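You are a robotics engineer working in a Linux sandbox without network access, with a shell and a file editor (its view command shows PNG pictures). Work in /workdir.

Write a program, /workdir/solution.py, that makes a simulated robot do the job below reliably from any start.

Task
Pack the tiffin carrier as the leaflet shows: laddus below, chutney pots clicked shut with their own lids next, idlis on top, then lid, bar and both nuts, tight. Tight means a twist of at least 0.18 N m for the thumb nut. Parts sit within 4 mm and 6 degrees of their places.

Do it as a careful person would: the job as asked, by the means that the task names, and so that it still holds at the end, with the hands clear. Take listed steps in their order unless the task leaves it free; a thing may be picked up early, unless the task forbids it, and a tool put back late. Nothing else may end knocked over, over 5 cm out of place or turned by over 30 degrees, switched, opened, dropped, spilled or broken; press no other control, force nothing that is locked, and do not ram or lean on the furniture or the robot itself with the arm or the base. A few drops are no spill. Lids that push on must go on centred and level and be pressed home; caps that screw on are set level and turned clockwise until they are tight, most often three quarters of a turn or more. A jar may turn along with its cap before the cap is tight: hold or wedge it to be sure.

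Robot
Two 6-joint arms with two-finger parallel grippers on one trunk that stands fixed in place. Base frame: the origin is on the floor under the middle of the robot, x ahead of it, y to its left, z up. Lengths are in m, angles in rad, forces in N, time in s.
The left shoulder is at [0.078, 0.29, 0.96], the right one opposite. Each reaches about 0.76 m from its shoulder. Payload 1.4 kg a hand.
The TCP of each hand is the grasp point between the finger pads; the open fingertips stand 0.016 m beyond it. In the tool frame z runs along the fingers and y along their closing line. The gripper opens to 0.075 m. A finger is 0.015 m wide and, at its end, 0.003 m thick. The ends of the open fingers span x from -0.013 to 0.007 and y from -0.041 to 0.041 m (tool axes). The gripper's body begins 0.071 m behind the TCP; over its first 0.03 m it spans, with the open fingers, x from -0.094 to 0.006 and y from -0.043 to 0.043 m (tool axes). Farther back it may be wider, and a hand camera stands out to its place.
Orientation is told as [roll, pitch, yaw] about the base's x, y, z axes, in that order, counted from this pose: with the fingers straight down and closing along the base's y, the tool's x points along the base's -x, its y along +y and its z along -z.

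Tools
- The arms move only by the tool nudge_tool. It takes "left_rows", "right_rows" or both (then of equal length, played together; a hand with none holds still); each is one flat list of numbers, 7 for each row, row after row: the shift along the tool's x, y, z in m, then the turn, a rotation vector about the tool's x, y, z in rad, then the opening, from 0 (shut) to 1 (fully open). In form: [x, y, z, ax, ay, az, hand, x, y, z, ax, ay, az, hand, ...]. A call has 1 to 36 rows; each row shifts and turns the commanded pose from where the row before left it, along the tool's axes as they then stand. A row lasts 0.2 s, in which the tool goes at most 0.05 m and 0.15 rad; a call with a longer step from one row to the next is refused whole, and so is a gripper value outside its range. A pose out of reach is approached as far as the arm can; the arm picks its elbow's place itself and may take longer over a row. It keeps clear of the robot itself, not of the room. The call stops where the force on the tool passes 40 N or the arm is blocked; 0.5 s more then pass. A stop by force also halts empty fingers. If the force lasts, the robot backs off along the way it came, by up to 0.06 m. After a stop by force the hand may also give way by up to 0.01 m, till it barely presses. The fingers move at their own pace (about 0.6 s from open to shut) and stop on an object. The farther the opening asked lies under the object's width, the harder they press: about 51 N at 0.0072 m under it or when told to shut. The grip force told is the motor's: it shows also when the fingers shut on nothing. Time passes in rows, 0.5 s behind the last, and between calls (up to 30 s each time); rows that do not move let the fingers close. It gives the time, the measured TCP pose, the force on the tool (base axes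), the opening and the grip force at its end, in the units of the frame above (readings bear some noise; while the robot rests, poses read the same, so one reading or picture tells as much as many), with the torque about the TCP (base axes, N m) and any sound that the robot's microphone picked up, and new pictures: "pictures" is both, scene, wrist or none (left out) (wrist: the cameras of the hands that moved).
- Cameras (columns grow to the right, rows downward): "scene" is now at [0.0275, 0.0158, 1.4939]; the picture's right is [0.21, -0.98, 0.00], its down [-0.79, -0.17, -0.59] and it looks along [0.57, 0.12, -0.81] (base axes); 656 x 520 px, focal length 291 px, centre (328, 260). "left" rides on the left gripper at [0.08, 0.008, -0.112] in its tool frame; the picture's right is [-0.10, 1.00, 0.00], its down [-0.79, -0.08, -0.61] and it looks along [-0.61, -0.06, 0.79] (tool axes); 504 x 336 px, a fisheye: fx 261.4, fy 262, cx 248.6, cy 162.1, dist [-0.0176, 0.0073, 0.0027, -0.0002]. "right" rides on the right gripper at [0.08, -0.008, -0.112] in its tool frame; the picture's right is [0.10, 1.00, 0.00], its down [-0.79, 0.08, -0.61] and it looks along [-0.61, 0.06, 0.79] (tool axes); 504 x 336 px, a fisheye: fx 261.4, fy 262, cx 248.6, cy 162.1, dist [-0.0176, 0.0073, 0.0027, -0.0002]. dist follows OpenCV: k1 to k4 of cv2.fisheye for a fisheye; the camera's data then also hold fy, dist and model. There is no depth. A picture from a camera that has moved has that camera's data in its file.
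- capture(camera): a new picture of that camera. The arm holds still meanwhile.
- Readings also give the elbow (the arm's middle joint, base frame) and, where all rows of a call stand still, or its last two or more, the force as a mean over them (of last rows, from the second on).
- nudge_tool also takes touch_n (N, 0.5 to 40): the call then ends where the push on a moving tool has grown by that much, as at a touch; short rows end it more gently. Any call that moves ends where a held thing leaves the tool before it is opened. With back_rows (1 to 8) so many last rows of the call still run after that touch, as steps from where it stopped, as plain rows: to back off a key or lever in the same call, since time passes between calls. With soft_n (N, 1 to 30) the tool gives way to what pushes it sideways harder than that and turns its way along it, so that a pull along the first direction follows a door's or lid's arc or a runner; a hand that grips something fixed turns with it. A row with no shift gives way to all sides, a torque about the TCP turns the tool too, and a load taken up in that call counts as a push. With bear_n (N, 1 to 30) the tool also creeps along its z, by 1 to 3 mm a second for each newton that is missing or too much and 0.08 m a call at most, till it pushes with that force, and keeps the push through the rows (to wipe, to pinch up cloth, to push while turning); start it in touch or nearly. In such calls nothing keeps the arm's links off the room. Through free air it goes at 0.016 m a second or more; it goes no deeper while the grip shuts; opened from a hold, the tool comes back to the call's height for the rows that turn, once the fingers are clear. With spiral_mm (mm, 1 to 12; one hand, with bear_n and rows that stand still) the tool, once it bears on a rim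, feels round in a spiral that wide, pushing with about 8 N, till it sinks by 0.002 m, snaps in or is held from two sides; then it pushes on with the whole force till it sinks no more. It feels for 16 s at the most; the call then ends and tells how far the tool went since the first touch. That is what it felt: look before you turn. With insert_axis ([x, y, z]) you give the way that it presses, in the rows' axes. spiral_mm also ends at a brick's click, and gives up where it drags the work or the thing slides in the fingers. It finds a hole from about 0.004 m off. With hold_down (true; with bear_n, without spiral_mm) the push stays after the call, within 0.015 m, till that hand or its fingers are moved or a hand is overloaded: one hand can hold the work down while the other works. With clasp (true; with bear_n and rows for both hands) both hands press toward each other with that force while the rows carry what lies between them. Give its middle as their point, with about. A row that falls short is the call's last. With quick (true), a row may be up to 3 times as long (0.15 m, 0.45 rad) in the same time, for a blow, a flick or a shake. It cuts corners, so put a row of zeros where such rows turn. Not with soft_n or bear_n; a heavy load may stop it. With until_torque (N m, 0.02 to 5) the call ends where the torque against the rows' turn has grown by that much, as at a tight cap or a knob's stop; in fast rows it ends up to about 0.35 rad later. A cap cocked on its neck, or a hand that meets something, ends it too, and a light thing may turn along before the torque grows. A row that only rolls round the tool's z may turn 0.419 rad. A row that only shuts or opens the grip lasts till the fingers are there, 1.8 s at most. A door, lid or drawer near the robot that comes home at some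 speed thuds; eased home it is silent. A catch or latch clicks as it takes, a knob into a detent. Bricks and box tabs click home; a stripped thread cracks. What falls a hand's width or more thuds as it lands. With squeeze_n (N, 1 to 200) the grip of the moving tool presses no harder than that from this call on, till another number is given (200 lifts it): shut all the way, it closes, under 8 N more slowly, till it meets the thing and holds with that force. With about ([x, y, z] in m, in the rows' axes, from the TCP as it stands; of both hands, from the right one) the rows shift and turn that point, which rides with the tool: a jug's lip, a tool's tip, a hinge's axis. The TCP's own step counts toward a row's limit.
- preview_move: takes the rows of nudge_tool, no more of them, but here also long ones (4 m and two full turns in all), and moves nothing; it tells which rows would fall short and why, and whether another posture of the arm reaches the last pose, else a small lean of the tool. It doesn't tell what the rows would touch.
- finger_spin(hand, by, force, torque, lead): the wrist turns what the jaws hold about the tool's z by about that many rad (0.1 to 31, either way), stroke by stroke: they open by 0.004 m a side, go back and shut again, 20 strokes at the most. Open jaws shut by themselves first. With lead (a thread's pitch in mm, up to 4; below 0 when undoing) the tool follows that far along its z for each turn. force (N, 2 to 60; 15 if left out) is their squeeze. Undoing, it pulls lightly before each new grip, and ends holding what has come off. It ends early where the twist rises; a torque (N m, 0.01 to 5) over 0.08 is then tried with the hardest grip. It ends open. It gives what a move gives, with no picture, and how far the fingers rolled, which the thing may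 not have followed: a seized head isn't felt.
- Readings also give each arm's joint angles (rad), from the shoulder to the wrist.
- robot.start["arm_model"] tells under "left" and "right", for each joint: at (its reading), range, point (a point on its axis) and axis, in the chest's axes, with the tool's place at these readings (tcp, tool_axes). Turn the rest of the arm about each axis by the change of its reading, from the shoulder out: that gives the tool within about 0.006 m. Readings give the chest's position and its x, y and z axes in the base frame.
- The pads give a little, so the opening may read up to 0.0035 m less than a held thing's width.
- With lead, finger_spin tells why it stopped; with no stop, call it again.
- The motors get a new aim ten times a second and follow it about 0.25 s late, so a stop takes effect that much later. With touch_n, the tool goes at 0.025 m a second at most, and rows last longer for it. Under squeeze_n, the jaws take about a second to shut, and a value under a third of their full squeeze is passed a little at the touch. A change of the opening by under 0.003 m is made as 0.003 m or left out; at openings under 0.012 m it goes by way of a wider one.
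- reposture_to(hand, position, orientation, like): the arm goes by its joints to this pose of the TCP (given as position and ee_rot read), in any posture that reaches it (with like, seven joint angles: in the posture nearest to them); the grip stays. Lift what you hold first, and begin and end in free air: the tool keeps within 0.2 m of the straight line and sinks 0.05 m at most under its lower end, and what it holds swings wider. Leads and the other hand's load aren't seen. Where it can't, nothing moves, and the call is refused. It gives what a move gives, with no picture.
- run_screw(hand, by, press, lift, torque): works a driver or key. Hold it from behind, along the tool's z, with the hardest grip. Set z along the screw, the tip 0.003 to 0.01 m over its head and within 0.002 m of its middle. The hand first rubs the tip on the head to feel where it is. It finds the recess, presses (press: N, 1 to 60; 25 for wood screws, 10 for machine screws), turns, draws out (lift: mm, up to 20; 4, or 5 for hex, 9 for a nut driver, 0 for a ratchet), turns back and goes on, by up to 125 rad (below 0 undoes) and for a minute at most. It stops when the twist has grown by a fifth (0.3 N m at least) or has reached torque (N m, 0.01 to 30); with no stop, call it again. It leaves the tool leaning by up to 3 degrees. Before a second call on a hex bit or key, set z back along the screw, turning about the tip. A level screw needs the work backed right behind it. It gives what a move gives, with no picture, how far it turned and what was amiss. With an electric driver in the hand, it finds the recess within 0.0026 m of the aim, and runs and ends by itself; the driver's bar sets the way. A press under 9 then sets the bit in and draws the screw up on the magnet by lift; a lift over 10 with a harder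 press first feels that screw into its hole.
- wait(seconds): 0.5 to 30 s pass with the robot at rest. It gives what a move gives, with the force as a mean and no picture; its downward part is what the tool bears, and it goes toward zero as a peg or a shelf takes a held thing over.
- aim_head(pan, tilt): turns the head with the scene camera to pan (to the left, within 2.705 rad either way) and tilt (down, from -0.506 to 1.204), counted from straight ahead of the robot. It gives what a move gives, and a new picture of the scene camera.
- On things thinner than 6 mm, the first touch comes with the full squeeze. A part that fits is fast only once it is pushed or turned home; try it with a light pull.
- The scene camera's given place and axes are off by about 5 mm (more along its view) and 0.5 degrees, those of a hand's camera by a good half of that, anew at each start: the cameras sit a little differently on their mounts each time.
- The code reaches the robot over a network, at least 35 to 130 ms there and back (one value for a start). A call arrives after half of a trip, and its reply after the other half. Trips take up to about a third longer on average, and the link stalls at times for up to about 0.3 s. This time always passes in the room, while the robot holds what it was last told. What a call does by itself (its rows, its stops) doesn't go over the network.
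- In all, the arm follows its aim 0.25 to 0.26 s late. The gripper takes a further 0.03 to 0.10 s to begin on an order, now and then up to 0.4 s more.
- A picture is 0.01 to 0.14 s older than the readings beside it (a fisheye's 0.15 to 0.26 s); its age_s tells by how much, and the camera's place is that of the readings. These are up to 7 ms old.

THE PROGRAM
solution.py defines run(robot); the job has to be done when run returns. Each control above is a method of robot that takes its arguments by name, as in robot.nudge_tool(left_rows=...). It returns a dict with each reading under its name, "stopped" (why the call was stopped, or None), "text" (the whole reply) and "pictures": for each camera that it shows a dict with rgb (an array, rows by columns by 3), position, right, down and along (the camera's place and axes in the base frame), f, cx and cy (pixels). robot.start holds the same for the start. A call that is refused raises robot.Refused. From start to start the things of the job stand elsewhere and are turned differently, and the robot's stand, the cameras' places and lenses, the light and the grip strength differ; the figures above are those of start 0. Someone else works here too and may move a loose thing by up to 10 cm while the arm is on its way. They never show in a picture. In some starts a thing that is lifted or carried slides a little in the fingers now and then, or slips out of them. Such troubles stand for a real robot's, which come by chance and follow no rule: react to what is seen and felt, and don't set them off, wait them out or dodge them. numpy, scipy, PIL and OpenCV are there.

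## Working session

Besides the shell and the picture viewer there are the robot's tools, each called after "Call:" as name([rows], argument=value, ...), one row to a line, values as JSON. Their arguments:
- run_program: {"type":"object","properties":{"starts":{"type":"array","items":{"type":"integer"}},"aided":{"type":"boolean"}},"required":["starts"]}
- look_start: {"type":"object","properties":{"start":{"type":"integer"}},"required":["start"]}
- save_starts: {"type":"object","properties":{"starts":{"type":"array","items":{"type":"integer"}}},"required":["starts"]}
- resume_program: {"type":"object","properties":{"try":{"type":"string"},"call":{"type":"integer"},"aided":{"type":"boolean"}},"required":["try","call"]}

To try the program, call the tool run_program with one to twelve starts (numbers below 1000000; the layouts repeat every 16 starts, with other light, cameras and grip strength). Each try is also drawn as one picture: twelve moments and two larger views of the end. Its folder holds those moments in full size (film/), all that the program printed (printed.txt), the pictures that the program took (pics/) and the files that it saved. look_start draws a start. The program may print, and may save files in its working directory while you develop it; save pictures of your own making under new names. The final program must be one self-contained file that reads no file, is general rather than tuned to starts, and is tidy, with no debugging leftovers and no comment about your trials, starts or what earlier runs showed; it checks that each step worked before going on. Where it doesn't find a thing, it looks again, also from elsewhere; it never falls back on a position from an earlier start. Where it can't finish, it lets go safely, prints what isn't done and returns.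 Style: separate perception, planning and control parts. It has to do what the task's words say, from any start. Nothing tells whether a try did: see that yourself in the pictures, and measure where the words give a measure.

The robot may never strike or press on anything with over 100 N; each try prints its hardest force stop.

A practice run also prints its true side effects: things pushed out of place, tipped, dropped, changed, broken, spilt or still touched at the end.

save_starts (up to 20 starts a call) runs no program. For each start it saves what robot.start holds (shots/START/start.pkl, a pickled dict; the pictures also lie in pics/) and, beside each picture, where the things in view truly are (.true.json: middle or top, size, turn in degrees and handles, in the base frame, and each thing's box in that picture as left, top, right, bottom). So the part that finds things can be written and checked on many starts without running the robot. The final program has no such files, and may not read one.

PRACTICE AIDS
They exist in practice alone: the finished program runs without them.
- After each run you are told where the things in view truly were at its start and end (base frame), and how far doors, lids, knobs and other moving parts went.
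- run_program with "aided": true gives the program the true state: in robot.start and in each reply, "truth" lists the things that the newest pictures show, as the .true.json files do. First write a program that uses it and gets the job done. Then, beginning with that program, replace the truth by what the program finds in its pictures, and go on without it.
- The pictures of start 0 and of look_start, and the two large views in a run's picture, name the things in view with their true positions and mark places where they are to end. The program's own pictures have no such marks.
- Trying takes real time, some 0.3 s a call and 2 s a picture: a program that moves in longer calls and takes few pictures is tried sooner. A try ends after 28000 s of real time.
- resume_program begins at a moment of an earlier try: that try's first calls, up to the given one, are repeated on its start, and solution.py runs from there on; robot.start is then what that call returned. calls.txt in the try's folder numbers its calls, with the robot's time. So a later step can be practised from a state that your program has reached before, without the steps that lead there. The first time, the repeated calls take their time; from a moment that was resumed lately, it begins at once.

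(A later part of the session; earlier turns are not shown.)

```bash
cd /workdir && cat src/i_steps.py
```

```text
# =====================================================================================
# Handling: picking things up, fitting them, and making good what goes wrong.
# =====================================================================================

COARSE = Tolerance(0.003, 0.01, 0.05, 0.06)
ROUGH = Tolerance(0.002, 0.005, 0.03, 0.04)
FAIR = Tolerance(0.0009, 0.0012, 0.025, 0.02)
LOOSE = Tolerance(0.001, 0.0012, 0.04, 0.1)
CLOSE = Tolerance(0.0007, 0.0015, 0.025, 0.008)
CENTRED = Tolerance(0.0005, 0.0015, 0.025, 0.1)


class Handler(Surveyor):
    def __init__(self, robot):
        super().__init__(robot)
        self.busy = self.hands["right"]     # the hand that is at work
        self.goal = None                    # of what it carries

    def use(self, name):
        """The hand for the next step; the other one makes way."""
        if self.busy.name != name:
            self.park(self.busy)
            self.world.loosen(self.world.group(self.frame), on_level(0.002, 0.01))
        self.busy = self.hands[name]
        return self.busy

    def both_hands(self):
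        return self.busy, self.hands[other_hand(self.busy.name)]

    def park_both(self):
        for hand in self.both_hands():
            self.park(hand)

    # ---- keeping track ----

    def look(self, hand, tries=1):
        """Takes a picture; what is not where it should be is looked for near there."""
        world, load = self.world, hand.held
        if load and load.part.period:
            world.loosen([load], SLIDE, hand.at)
        picture = hand.look(tries)
        if load and load.share < CLEAR_SHARE and not load.covered:
            world.regain(picture, load, 5 * SLIDE, hand.at, sinking=load.part.hole is None)
        for thing in world.things:
            if thing.sight == "missed" and not (thing.packed or thing.holder or isinstance(thing.part, Tray)):
                world.refind(picture, thing)
        return picture

    def locate(self, hand, thing):
        """Looks round for a thing, first from where it would show best if it had stayed put."""
        views = self.planner.poses_facing(hand.name, thing.pose[:3, 3], (0.17, 0.27), hand.opening)
        view = self.planner.clearest(hand.name, views[:30], [thing], hand.opening)
        if view is not None:
            hand.go(view)
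            self.look(hand, 3)
            if thing.sight == "seen":
                return
        places = [(thing.pose[:3, 3], 4)] + [(other.pose[:3, 3], 3) for other in (self.trays[hand.name], self.frame)]
        for place, count in places:
            for picture in self.tour(hand, place + 0.02 * EZ, (0.22, 0.36), count):
                if thing.sight == "seen" or self.world.refind(picture, thing, 0.2, place):
                    return
        raise Missing(thing)

    def confirm(self, hand, thing, place):
        """Makes sure that a thing still stands at this place."""
        self.look(hand)
        distance, angle = gap(place, thing.pose)
        if thing.sight == "missed":
            raise Missing(thing)
        if distance > 0.008 or thing.part.period and angle > 0.12:
            raise Setback(f"the {thing} has been moved")

    def carrier(self):
        return [thing for thing in self.world.things if thing.packed and not thing.covered]

    def hover(self, hand, place, seen=False):
        """Goes to a pose over the carrier, which place() works out, and makes sure that the carrier is there."""
        hand.go(place(), 0.02 if hand.held else 0.028)
        self.look(hand, 2)
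        wide = [thing for thing in self.carrier() if thing.part.radius > 0.05]
        if not (seen or any(thing.sight == "seen" for thing in wide)):
            self.locate(hand, max(wide, key=lambda thing: thing.pose[2, 3]))
            hand.go(place(), 0.02)
            self.look(hand, 2)
        hand.way_out = hand.at[2, 3]

    # ---- picking up and putting down ----

    def pick(self, hand, thing, hold, lift):
        place = thing.pose
        hand.come_out()
        hand.opening = thing.opening
        hand.go(shifted(place @ hold, EZ * (lift if thing.packed and not thing.part.period else HOVER)))
        self.confirm(hand, thing, place)
        hand.way_out = hand.at[2, 3]
        hand.settle(shifted(thing.pose @ hold, EZ * (hand.at - thing.pose @ hold)[2, 3]), COARSE, tries=2)
        hand.straight(shifted(thing.pose @ hold, EZ * 0.001))
        hand.settle(thing.pose @ hold, FAIR, tries=6)
        self.confirm(hand, thing, place)
        if thing.packed:
            hand.way_out = hand.at[2, 3] + lift
        hand.shut_on(thing, hold)
        hand.come_out()
        self.look(hand, 2)

    def fetch(self, hand, things, goals):
        """Picks up one of these things, unless the hand has one; gives it and its goal."""
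        if not hand.held:
            self.pick(hand, *self.planner.best_hold(hand.name, things, goals)[1:], goals[0].lift)
        self.goal = self.planner.best_goal(hand.name, hand.held, goals)
        return hand.held, self.goal

    def peek(self, hand, T):
        """Looks past a wide load at the carrier from beside a pose, till a view changes little; tells if it showed."""
        shifts = [r * heading(a) + z * EZ for r, z in ((0.05, 0.005), (0.08, 0.01)) for a in np.arange(12) * np.pi / 6]
        views, seen = np.array([shifted(T, by) for by in shifts]), False
        for _ in range(3):
            view, before = self.planner.clearest(hand.name, views, self.carrier(), hand.width), self.frame.pose
            if view is None:
                break
            hand.go(view, 0.02)
            self.world.loosen(self.world.group(self.frame), on_level(0.001, 0.01))
            self.look(hand, 3)
            seen |= any(thing.sight == "seen" for thing in self.carrier())
            distance, angle = gap(before, self.frame.pose)
            if distance < 0.0025 and angle < 0.012:
                break
            views = views[np.linalg.norm(views[:, :3, 3] - view[:3, 3], axis=1) > 0.045]
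        return seen

    def approach(self, hand, goal):
        """Carries a thing to above its goal."""
        def place():
            return hand.bringing(goal.above(goal.lift))

        self.hover(hand, place, hand.held.part.radius > 0.05 and self.peek(hand, place()))
        hand.settle(place(), ROUGH, hand.held.pose[:3, 3], 4)

    def height(self, thing, goal, points=np.zeros((1, 3))):
        """How high the highest of these points of a thing stands over its place at the goal."""
        return (apply(inverse(goal.pose) @ self.world.where(thing), points) - points)[..., 2].max()

    def dip_through(self, hand, goal, height, before, beyond, tolerance, point):
        """Takes exact aim with a held thing from a little farther up, and dips it through a height over its goal."""
        def start():
            return hand.before_dip(hand.bringing(goal.above(height)), before, point)

        tolerance = tolerance.along(-hand.swing(point) / hand.swing(point)[2])
        hand.straight(start())
        for _ in range(3):
            self.look(hand, 3)
            if tolerance.allows(hand.at, start(), point):
                break
            hand.settle(start(), tolerance, point)
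        if hand.held.sight == "missed":
            raise Setback(f"the {hand.held} has shifted in the fingers")
        hand.dip((apply(hand.at, point) - apply(hand.bringing(goal.above(height)), point))[2] + beyond, point)

    def enter(self, hand, goal, mouth, holes):
        """Brings the holes of a held part over the rods' tips, which it meets this high over its goal."""
        thing, part, misses = hand.held, hand.held.part, []
        point, tolerance = apply(thing.pose, holes.mean(0)), CLOSE if part.period else CENTRED
        view = unit((inverse(goal.pose) @ hand.at)[:3, 0] * [1, 1, 0])
        for _ in range(4 if part.period else 10):
            aim = goal.moved(pose(p=next_try(misses, part.catch, view)))
            self.world.loosen([self.frame], on_level(0.0004, 0.004) * isinstance(part, Nut))
            self.dip_through(hand, aim, mouth, part.sight, 0.0085, tolerance, point)
            self.look(hand)
            if 0.0025 < mouth - self.height(thing, goal, holes) < 0.006:
                hand.dip(0.004, point)
                self.look(hand)
            if mouth - self.height(thing, goal, holes) > 0.0055:
                return
            misses.append(apply(inverse(goal.pose) @ self.world.where(thing), holes.mean(0)))
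            hand.dip(-0.008 - part.sight, point)
        self.world.loosen(self.world.group(self.frame), on_level(0.002, 0.03))
        raise Setback(f"the {thing} does not go onto the rods")

    def lower(self, hand, goal, tolerance, overshoot):
        """Takes a held thing straight down to its goal. In a tin, its mirror images would mislead the eye."""
        thing = hand.held
        hand.straight(hand.bringing(goal.above(0.007)), free=False)
        thing.covered = not thing.part.period
        self.look(hand)
        thing.covered = False
        hand.settle(hand.bringing(goal.above(0.006)), tolerance, thing.pose[:3, 3], 8)
        hand.straight(hand.bringing(goal.above(-overshoot)), 0.004, free=False)

    def leave(self, hand, goal, spread, drop=0.004):
        """Lets go of a thing that is no higher than this over its goal, and looks where it has come to rest."""
        thing = hand.held
        if self.height(thing, goal) > drop:
            raise Setback(f"the {thing} does not go all the way down")
        hand.let_go()
        self.world.put(thing, goal.pose, spread, goal.base)
        self.world.loosen(self.world.group(self.frame), on_level(0.0005, 0.004))
        hand.come_out()
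        picture = self.look(hand, 2)
        if thing.sight != "seen":
            self.world.regain(picture, thing, 2.5 * spread)
        if thing.sight != "seen":
            self.locate(hand, thing)

    def approve(self, thing, goal):
        """Counts a thing as packed for good, if it sits at its goal."""
        off = move_of(inverse(goal.pose) @ thing.pose)
        if np.hypot(*off[:2]) > thing.part.play or abs(off[2]) > 0.75 * thing.part.play or np.hypot(*off[3:5]) > 0.08:
            raise Setback(f"the {thing} does not sit right")
        thing.done = True

    def set_down(self, hand, goal):
        """Sets what the hand holds on the table or a tray."""
        thing = hand.held
        hand.go(hand.bringing(goal.above(goal.lift)), 0.016)
        self.look(hand, 2)
        hand.way_out = hand.at[2, 3] + 0.02
        self.lower(hand, goal, ROUGH, 0.002)
        hand.let_go()
        self.world.set_down(thing)
        hand.come_out()
        self.locate(hand, thing)

    def put_back(self, hand):
        self.goal = None
        self.set_down(hand, self.planner.best_goal(hand.name, hand.held, [Goal(None, hand.held.home, HOVER)]))

    # ---- setbacks ----

    def recover(self, setback, let_go):
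        """Gets the hands into the open, finds again what has gone missing, and puts a load back if told to."""
        hand, goal, missing = self.busy, self.goal, getattr(setback, "thing", None)
        if hand.has_lost_load():
            missing = hand.held
            if goal and goal.base and np.hypot(*(self.world.where(missing) - goal.pose)[:2, 3]) < 0.015:
                self.world.put(missing, goal.pose, np.array([0.003, 0.003, 0.003, 0.03, 0.03, 0.0]), goal.base)
            else:
                self.world.set_down(missing)
        for each in self.both_hands():
            each.come_out()
        if missing and not missing.holder:
            self.locate(hand, missing)
        elif hand.held and let_go:
            self.put_back(hand)

    def persist(self, step, *arguments, tries=7):
        """Does a step, and tries it again after setbacks; every other time with a fresh hold."""
        setback = None
        for attempt in range(tries):
            try:
                if setback:
                    self.recover(setback, attempt % 2 == 0)
                return step(*arguments)
            except Setback as latest:
                print(latest)
                setback = latest
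        raise setback

    def withdraw(self):
        """Puts back what a hand still holds, or else opens it low over where that came from, and parks both hands."""
        def clear():
            self.recover(None, True)
            self.park_both()

        def give_up():
            hand = self.busy
            if hand.held:
                hand.go(hand.bringing(shifted(hand.held.home, 0.003 * EZ)), 0.012)
                hand.let_go()
            for hand in self.hands.values():
                hand.set_grip(MAX_OPENING if hand.way_out is None else hand.width + 0.012)
                hand.rise(0.05)

        for attempt in (clear, clear, clear, give_up):
            try:
                return attempt()
            except Exception as trouble:
                print(f"the hands are not clear: {trouble}")
```

```bash
cd /workdir && cat src/j_pack.py src/h_job.py
```

```text
# =====================================================================================
# The steps of the leaflet.
# =====================================================================================

SNUG_TWIST, TIGHT_TWIST = 0.12, 0.30
WIND_STEP = 0.025
NUT_OPENING = Nut.width + Nut.release
GRIPPING = Tolerance(0.0012, 0.002, 0.04, 0.15)


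class Packer(Handler):
    def __init__(self, robot):
        super().__init__(robot)
        self.stack = []         # what has been threaded on the rods
        self.nuts = {}          # by the side of their rod
        self.tight = set()      # the hands whose nut has been felt to be tight

    def to_do(self, kind, colour=None):
        """The things of a kind that are yet to be packed; one that lies amiss in the carrier comes first."""
        things = [thing for thing in self.world.all(kind) if not thing.done and colour in (None, thing.part.colour)]
        return [thing for thing in things if thing.packed] or things

    def sort_tins(self):
        self.planner.unknown_top = TABLE_Z
        tins = sorted(self.world.all(Tin), key=lambda tin: -self.seat_votes.get(tin, 0.0))
        for tin in tins:
            tin.part = PotTin() if tin is tins[0] else DividedTin()

    def table_edge(self, y):
        """How far ahead the table begins."""
        world, picture = self.world, self.overview()
        first_tray = min(tray.pose[0, 3] for tray in self.trays.values()) - TRAY_HALF_X
        places, wood, free = world.top_view(picture, "wood", np.array([first_tray - 0.04, y, TABLE_Z]), 0.09)
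        wooden = wood.sum(1) > 0.8 * free.sum(1) + 10
        return places[wooden.argmax(), 0, 0] + 0.01 if wooden.any() else first_tray

    def work_spot(self):
        """Where both arms reach over the frame."""
        y = max(apply(self.trays["right"].pose, [-0.13, TRAY_HALF_Y, 0])[1] + 0.085, -0.06)
        spot = np.array([max(self.table_edge(y) + 0.07, 0.27), y, TABLE_Z])
        return flat_pose(*spot, bearing(spot - self.world.arms["right"].kin.shoulder) - np.pi / 2)

    def place_frame(self):
        frame, world, goal = self.frame, self.world, Goal(None, self.work_spot(), 0.03)
        for _ in range(4):
            distance, angle = min((gap(frame.pose @ T, goal.pose) for T in frame.part.turns()), key=lambda g: g[1])
            if distance < 0.015 and angle < 0.15 and not frame.holder:
                return
            hand = self.use(frame.holder or max(HANDS, key=lambda name: self.planner.best_hold(name, [frame], [goal])[0]))
            self.set_down(hand, self.fetch(hand, [frame], [goal])[1])
        raise Setback("the frame does not stay where it is put")

    def thread(self, name, kind):
        """Puts a tin, the lid or the bar on the rods, down onto what is there."""
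        hand, things = self.use(name), self.to_do(kind)
        part = things[0].part
        z = PLATE_H + TIN_STEP * min(len(self.stack), 3) + (LID_EAR_Z if kind is Bar else 0.0)
        mouth, holes = ROD_TOP - part.hole - z, grid([-ROD_X, ROD_X], [0], [part.hole])
        thing, goal = self.fetch(hand, things, [Goal(self.frame, pose(p=EZ * z), mouth + 0.014)])
        self.approach(hand, goal)
        self.enter(hand, goal, mouth, holes)
        self.lower(hand, goal, FAIR, 0.003)
        for covered in self.carrier():
            covered.covered = not covered.part.period
        self.leave(hand, goal, np.array([0.001, 0.001, 0.0015, 0.015, 0.015, 0.012]))
        self.approve(thing, goal)
        self.stack.append(thing)

    def add_food(self, kind):
        """Puts a laddu or an idli into the free quarter of the top tin that is hardest to reach."""
        hand, tin, things = self.use("right"), self.stack[-1], self.to_do(kind)
        part = things[0].part
        taken = [apply(inverse(tin.pose), thing.pose[:3, 3]) for thing in self.world.all(kind) if thing.done]
        places = [place for place in FOOD_RING * heading((np.arange(4) + 0.5) * np.pi / 2)
                  if not any((np.sign(place[:2]) == np.sign(other[:2])).all() for other in taken)]
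        quarters = [[Goal(tin, pose(p=place + EZ * (TIN_FLOOR + drop)), TIN_H + 0.004, 0.5 * drop)
                     for drop in part.drops] for place in places]
        goals = min(quarters, key=lambda goals: self.planner.goal_ease(hand.name, part, goals[1], part.holds(), things).max())
        thing, goal = self.fetch(hand, things, goals)
        self.approach(hand, goal)
        self.lower(hand, goal, LOOSE, 0.0)
        hand.settle(hand.bringing(goal.pose), LOOSE, thing.pose[:3, 3], 8)
        if np.hypot(*(self.world.where(thing) - goal.pose)[:2, 3]) > 0.0025:
            raise Setback(f"the {thing} does not get to its place")
        drop = goal.offset[2, 3] - TIN_FLOOR
        rest = goal.moved(pose(p=-EZ * drop))
        self.leave(hand, rest, np.array([0.0015, 0.0015, 0.001, 0.0, 0.0, 0.0]), drop + 0.003)
        self.approve(thing, rest)

    def add_pot(self, colour):
        hand, tin = self.use("right"), self.stack[-1]
        side = np.sign(tin.pose[1, 0]) * (1 if colour == "green" else -1)
        goals = [Goal(tin, pose(p=[side * SEAT_X, 0, TIN_FLOOR]), TIN_H + 0.008)]
        pot, goal = self.fetch(hand, self.to_do(Pot, colour), goals)
        self.approach(hand, goal)
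        self.lower(hand, goal, FAIR, 0.002)
        self.leave(hand, goal, np.array([0.001, 0.001, 0.001, 0.01, 0.01, 0.0]), 0.002)
        self.approve(pot, goal)

    def close_pot(self, colour):
        """Sets a pot's own lid on it, and presses it till it clicks."""
        hand, (cap,) = self.use("right"), self.to_do(Cap, colour)
        pot = next(pot for pot in self.world.all(Pot) if pot.part.colour == colour)
        if not (hand.clicked and cap.packed):
            hand.clicked = False
            self.set_cap(hand, cap, pot)
            self.click(hand, cap, pot)
        if not hand.clicked:
            raise Setback(f"the {cap} did not click")
        cap.done = True

    def set_cap(self, hand, cap, pot):
        _, goal = self.fetch(hand, [cap], [Goal(pot, pose(p=EZ * (POT_H - CAP_SKIRT)), 0.045)])
        if pot.covered:
            pot.covered = False
            self.world.loosen([pot], on_level(0.0015, 0.0))
        self.approach(hand, goal)
        self.dip_through(hand, goal, CAP_SKIRT, 0.003, 0.0025, CENTRED, cap.pose[:3, 3])
        pot.covered = True
        self.leave(hand, goal, np.array([0.001, 0.001, 0.002, 0.03, 0.03, 0.0]), CAP_SKIRT + 0.003)

    def click(self, hand, cap, pot):
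        """Presses on the middle of a pot's lid with the shut fingers, harder each time."""
        if lean_of(cap.pose) > 0.12:
            raise Setback(f"the {cap} lies askew")
        push = inverse(cap.pose) @ self.planner.best_push(hand.name, apply(cap.pose, EZ * CAP_H), [pot, cap])
        hand.opening = 0.0
        self.hover(hand, lambda: shifted(cap.pose @ push, 0.025 * EZ))
        hand.straight(shifted(cap.pose @ push, 0.004 * EZ))
        hand.settle(shifted(cap.pose @ push, 0.003 * EZ), LOOSE, FINGERTIP[0], 5)
        hand.straight(shifted(cap.pose @ push, -0.002 * EZ), 0.004, free=False)
        for force in (12, 20, 26, 32, 36):
            if not hand.clicked:
                hand.press(force, FINGERTIP[0])
        hand.come_out()
        self.world.loosen([cap], np.array([0.0005, 0.0005, 0.002, 0.02, 0.02, 0.0]))
        self.look(hand, 2)

    # ---- the nuts ----

    def add_nut(self, side):
        """Sets a nut on a rod, where it slides down to the thread."""
        hand, self.frame.part = self.use("right"), StackedFrame()
        rod = Goal(self.frame, pose(p=[side * ROD_X, 0, ROD_TOP - NUT_SLIDE]), NUT_SLIDE + 0.017)
        nut, goal = self.fetch(hand, self.to_do(Nut), [rod])
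        self.approach(hand, goal)
        self.enter(hand, goal, NUT_SLIDE, np.zeros((1, 3)))
        self.nuts[side] = nut
        hand.let_go()
        self.world.put(nut, goal.pose, np.array([0.001, 0.001, 0.001, 0.01, 0.01, 0.0]), self.frame)
        nut.done = True

    def nut_gap(self, nut):
        """How far a nut has yet to go down its rod."""
        return nut.pose[2, 3] - (self.frame.pose[2, 3] + ROD_TOP - NUT_SLIDE - NUT_TRAVEL)

    def reach_round(self, hand, nut, hold):
        """Brings the open fingers round a nut; gives the point of the hand that lies on its axis."""
        point = inverse(hold)[:3, 3]
        hand.relax()
        hand.set_grip(NUT_OPENING, hand.squeeze)
        if np.linalg.norm(apply(hand.at, point) - nut.pose[:3, 3]) < 0.012:
            hand.spin(hand_coordinates(nut.pose @ hold)[5] - hand_coordinates(hand.at)[5], point)
            hand.relax()
        else:
            self.world.loosen(self.world.group(self.frame), on_level(0.002, 0.01))
            self.hover(hand, lambda: shifted(nut.pose @ hold, EZ * HOVER))
        hand.way_out = (nut.pose @ hold)[2, 3] + HOVER
        distance, angle = gap(hand.at, nut.pose @ hold)
        if distance > 0.003 or angle > 0.07:
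            hand.straight(nut.pose @ hold)
        self.world.loosen(self.world.group(self.frame), on_level(0.001, 0.01))
        self.look(hand)
        hand.settle(nut.pose @ hold, GRIPPING, point, 3)
        return point

    def pinch_nut(self, hand, nut, squeeze):
        hand.set_grip(0.0, squeeze)
        if not hand.grips(nut.part):
            raise Missing(nut)

    def run_down(self, side, spare):
        """Turns a nut, stroke by stroke, till it bears on the bar or is only a spare distance short of it."""
        if side not in self.nuts or not self.nuts[side].done:
            self.add_nut(side)
        nut, stops, turned = self.nuts[side], 0, 0.0
        hand = self.use(self.planner.turning_hand(nut))
        while self.nut_gap(nut) > spare:
            if turned > 10 * 2 * np.pi:
                raise Setback("the nut does not go down its rod")
            hold, angle = self.planner.stroke(hand.name, nut, NUT_OPENING, np.pi)
            point = self.reach_round(hand, nut, hold)
            self.pinch_nut(hand, nut, LIGHT_SQUEEZE)
            turned += max(angle, 1.5)
            try:
                hand.spin(-angle, point, 3.0, until_torque=SNUG_TWIST)
            except Stopped:
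                stops += 1
                if self.nut_gap(nut) < 0.0015 * stops:
                    return
            else:
                nut.pose, stops = shifted(nut.pose, -EZ * PITCH * angle / (2 * np.pi)), 0
            self.world.loosen([nut], np.array([0, 0, 0.0002, 0, 0, 0]))

    def steady(self, hand, nut, other_nut):
        """Holds the carrier by a nut, out of the way of the hand that is to turn the other nut."""
        hand.come_out()
        self.reach_round(hand, nut, self.planner.steadying_hold(hand.name, nut, NUT_OPENING, other_nut.pose[:3, 3]))
        self.pinch_nut(hand, nut, FULL_SQUEEZE)

    def tighten(self, name):
        """One hand turns the nut on its side till the twist, beyond that of the empty hand, is well over
        what is asked. The other hand holds the other nut, so that the carrier does not turn along."""
        nuts = dict(zip(HANDS, sorted(self.nuts.values(), key=lambda nut: -nut.pose[1, 3])))
        hand, nut, helper, turned = self.hands[name], nuts[name], self.hands[other_hand(name)], 0.0
        self.busy = helper
        self.steady(helper, nuts[helper.name], nut)
        self.busy = hand
        hand.come_out()
        for _ in range(8):
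            hold, angle = self.planner.stroke(name, nut, NUT_OPENING, 1.4)
            point = self.reach_round(hand, nut, hold)
            idle = np.mean(list(hand.wind(point, WIND_STEP, 6))[2:])
            hand.relax()
            self.pinch_nut(hand, nut, FULL_SQUEEZE)
            twists = [0.0, 0.0]
            for twist in hand.wind(point, WIND_STEP, int(angle / WIND_STEP) - 6):
                twists, turned = twists + [twist - idle], turned + WIND_STEP
                print("twist %.2f %.2f" % (twist, idle), "%.3f" % hand_coordinates(hand.at)[5])
                if turned > 0.35:
                    self.tight.discard(helper.name)
                if np.median(twists[-3:]) > TIGHT_TWIST:
                    hand.relax()
                    self.tight.add(name)
                    return
        raise Setback("the nut does not get tight")

    def tighten_nuts(self):
        """Tightens the nuts in turn: one that has gone far may have eased the other."""
        self.park_both()
        for name in ("right", "left") * 4:
            if name not in self.tight:
                self.tighten(name)
        if len(self.tight) < 2:
            raise Setback("the nuts do not stay tight")

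    def steps(self):
        """What is to be done, in the order of the leaflet: a name, a method and its arguments."""
        colours = ("green", "red")
        return ([("finding the trays and the frame", self.find_layout)]
                + [(f"finding the parts on the {side}", self.survey, side) for side in ("right", "left")]
                + [("telling the tins apart", self.sort_tins), ("setting the frame ready", self.place_frame),
                   ("the bottom tin", self.thread, "left", DividedTin)]
                + [(f"laddu {count}", self.add_food, Laddu) for count in range(1, 5)]
                + [("the pot tin", self.thread, "left", PotTin)]
                + [(f"the {colour} pot", self.add_pot, colour) for colour in colours]
                + [(f"the {colour} pot's lid", self.close_pot, colour) for colour in colours]
                + [("the top tin", self.thread, "left", DividedTin)]
                + [(f"idli {count}", self.add_food, Idli) for count in range(1, 5)]
                + [("the lid", self.thread, "left", Lid), ("the bar", self.thread, "right", Bar)]
                + [("putting on a nut", self.run_down, side, 0.001) for side in (1, -1)]
                + [("running a nut down", self.run_down, side, -0.002) for side in (-1, 1)]
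                + [("tightening the nuts", self.tighten_nuts)])


def run(robot):
    packer = Packer(robot)
    steps = packer.steps()
    try:
        while steps:
            packer.persist(*steps[0][1:])
            steps.pop(0)
        print("the tiffin carrier is packed")
    except Exception as trouble:
        print(f"{trouble}; not done: " + ", ".join(name for name, *_ in steps))
    packer.withdraw()
# =====================================================================================
# The job.
# =====================================================================================

PARKED = {"left": (0.14, 0.48, 0.99, 0.0, 0.0, 0.9), "right": (0.21, -0.30, 1.0, 0.0, 0.0, 0.0)}
PARTS = {"left": [(Tin(), 3), (Lid(), 1)],
         "right": [(Laddu(), 4), (Idli(), 4), (Cap("red"), 1), (Cap("green"), 1), (Pot("red"), 1), (Pot("green"), 1),
                   (Bar(), 1), (Nut(), 2)]}


class Surveyor:
    def __init__(self, robot):
        self.robot = robot
        self.world = World(robot.start)
        self.planner = Planner(self.world)
        self.hands = {name: Hand(robot, self.world, self.planner, name) for name in HANDS}
        self.trays, self.frame, self.seat_votes = {}, None, {}

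    # ---- looking round ----

    def park(self, hand):
        hand.go(hand_pose(PARKED[hand.name]))

    def overview(self, pan=0.1, tilt=0.98):
        reply = self.robot.aim_head(pan=pan, tilt=tilt)
        self.hands["left"].take_readings(reply)
        picture = self.world.develop("scene", reply["pictures"]["scene"])
        self.world.observe(picture, 3)
        return picture

    def find_layout(self):
        world = self.world
        for hand in self.hands.values():
            self.park(hand)
        for pan, tilt in ((0.1, 0.98), (0.35, 0.9), (-0.2, 0.9), (0.1, 1.15)):
            picture = self.overview(pan, tilt)
            for T in world.find_trays(picture):
                if all(gap(T, tray.pose)[0] > 0.2 for tray in world.all(Tray)):
                    world.track(picture, world.add(Tray(), T, on_level(0.01, 0.04)), 3)
            if len(world.all(Tray)) == 2:
                self.trays = dict(zip(HANDS, sorted(world.all(Tray), key=lambda tray: -tray.pose[1, 3])))
                middle = np.mean([tray.pose[:3, 3] for tray in self.trays.values()], 0)
                for T in world.find(picture, Frame(), middle, 0.24, TABLE_Z):
                    if world.ground(T[:3, 3]) == TABLE_Z:
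                        self.frame = world.add(Frame(), T, on_level(0.005, 0.1))
                        self.frame.packed = True
                        world.track(picture, self.frame)
                        self.planner.unknown_top = TABLE_Z + TRAY_FLOOR + HANDLE_Z + HANDLE_R
                        return
        raise Setback("the trays and the frame were not found")

    def stock(self, side):
        return [thing for thing in self.world.things if any(thing.part is part for part, _ in PARTS[side])]

    def missing(self, side, credit=0):
        counts = [(part, count - sum(t.part is part and t.credit >= credit for t in self.world.things))
                  for part, count in PARTS[side]]
        return [(part, count) for part, count in counts if count > 0]

    def take_stock(self, picture, side):
        world = self.world
        for thing in self.stock(side):
            if thing.credit <= 0 or thing.sight == "missed" and thing.credit < 3:
                world.remove(thing)
        for part, count in self.missing(side):
            for T in world.find(picture, part, self.trays[side].pose[:3, 3], 0.2):
                if count > 0 and world.is_vacant(part, T):
                    world.track(picture, world.add(part, T, first_spread(part)))
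                    count -= 1
        for tin in world.all(Tin):
            if tin.sight == "seen":
                self.seat_votes[tin] = self.seat_votes.get(tin, 0.0) + world.seat_evidence(picture, tin)

    def tour(self, hand, point, distances, count, tries=2):
        """Yields pictures of a point from several sides."""
        for view in self.planner.viewpoints(hand.name, point, distances, count, hand.opening):
            if hand.arm.slack(view) > 0.03:
                try:
                    hand.go(view)
                except Setback:
                    continue
                yield hand.look(tries)

    def calibrate(self, side):
        """Fixes an arm's errors by the edges of its tray, till several views in a row agree."""
        hand, tray = self.hands[side], self.trays[side]
        before = self.world.state()
        for _ in range(3):
            agreed = 0
            for count in (1, 4):
                for _ in self.tour(hand, tray.pose[:3, 3] - 0.08 * EX, (0.29, 0.38), count, 3):
                    agreed += 1 if tray.sight == "seen" and tray.share > 0.65 else -1
            if agreed >= 3:
                return
            self.world.restore(before)
        raise Setback(f"the {side} hand's camera does not show its tray where it should")

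    def survey(self, side):
        """Looks at a tray from many sides: this finds its parts and calibrates the arm further."""
        hand, tray = self.hands[side], self.trays[side]
        self.calibrate(side)
        for offset, count in ((0.01, 4), (0.08, 2), (-0.03, 3), (0.1, 3), (0.03, 4)):
            for picture in self.tour(hand, tray.pose[:3, 3] + offset * EX, (0.22, 0.33), count):
                self.take_stock(picture, side)
            if not self.missing(side, credit=2):
                break
        if self.missing(side, credit=1):
            raise Setback("not found: " + ", ".join(part.name for part, _ in self.missing(side, credit=1)))
        list(self.tour(hand, self.frame.pose[:3, 3] + 0.04 * EZ, (0.26, 0.38), 2, 3))
        self.park(hand)
```

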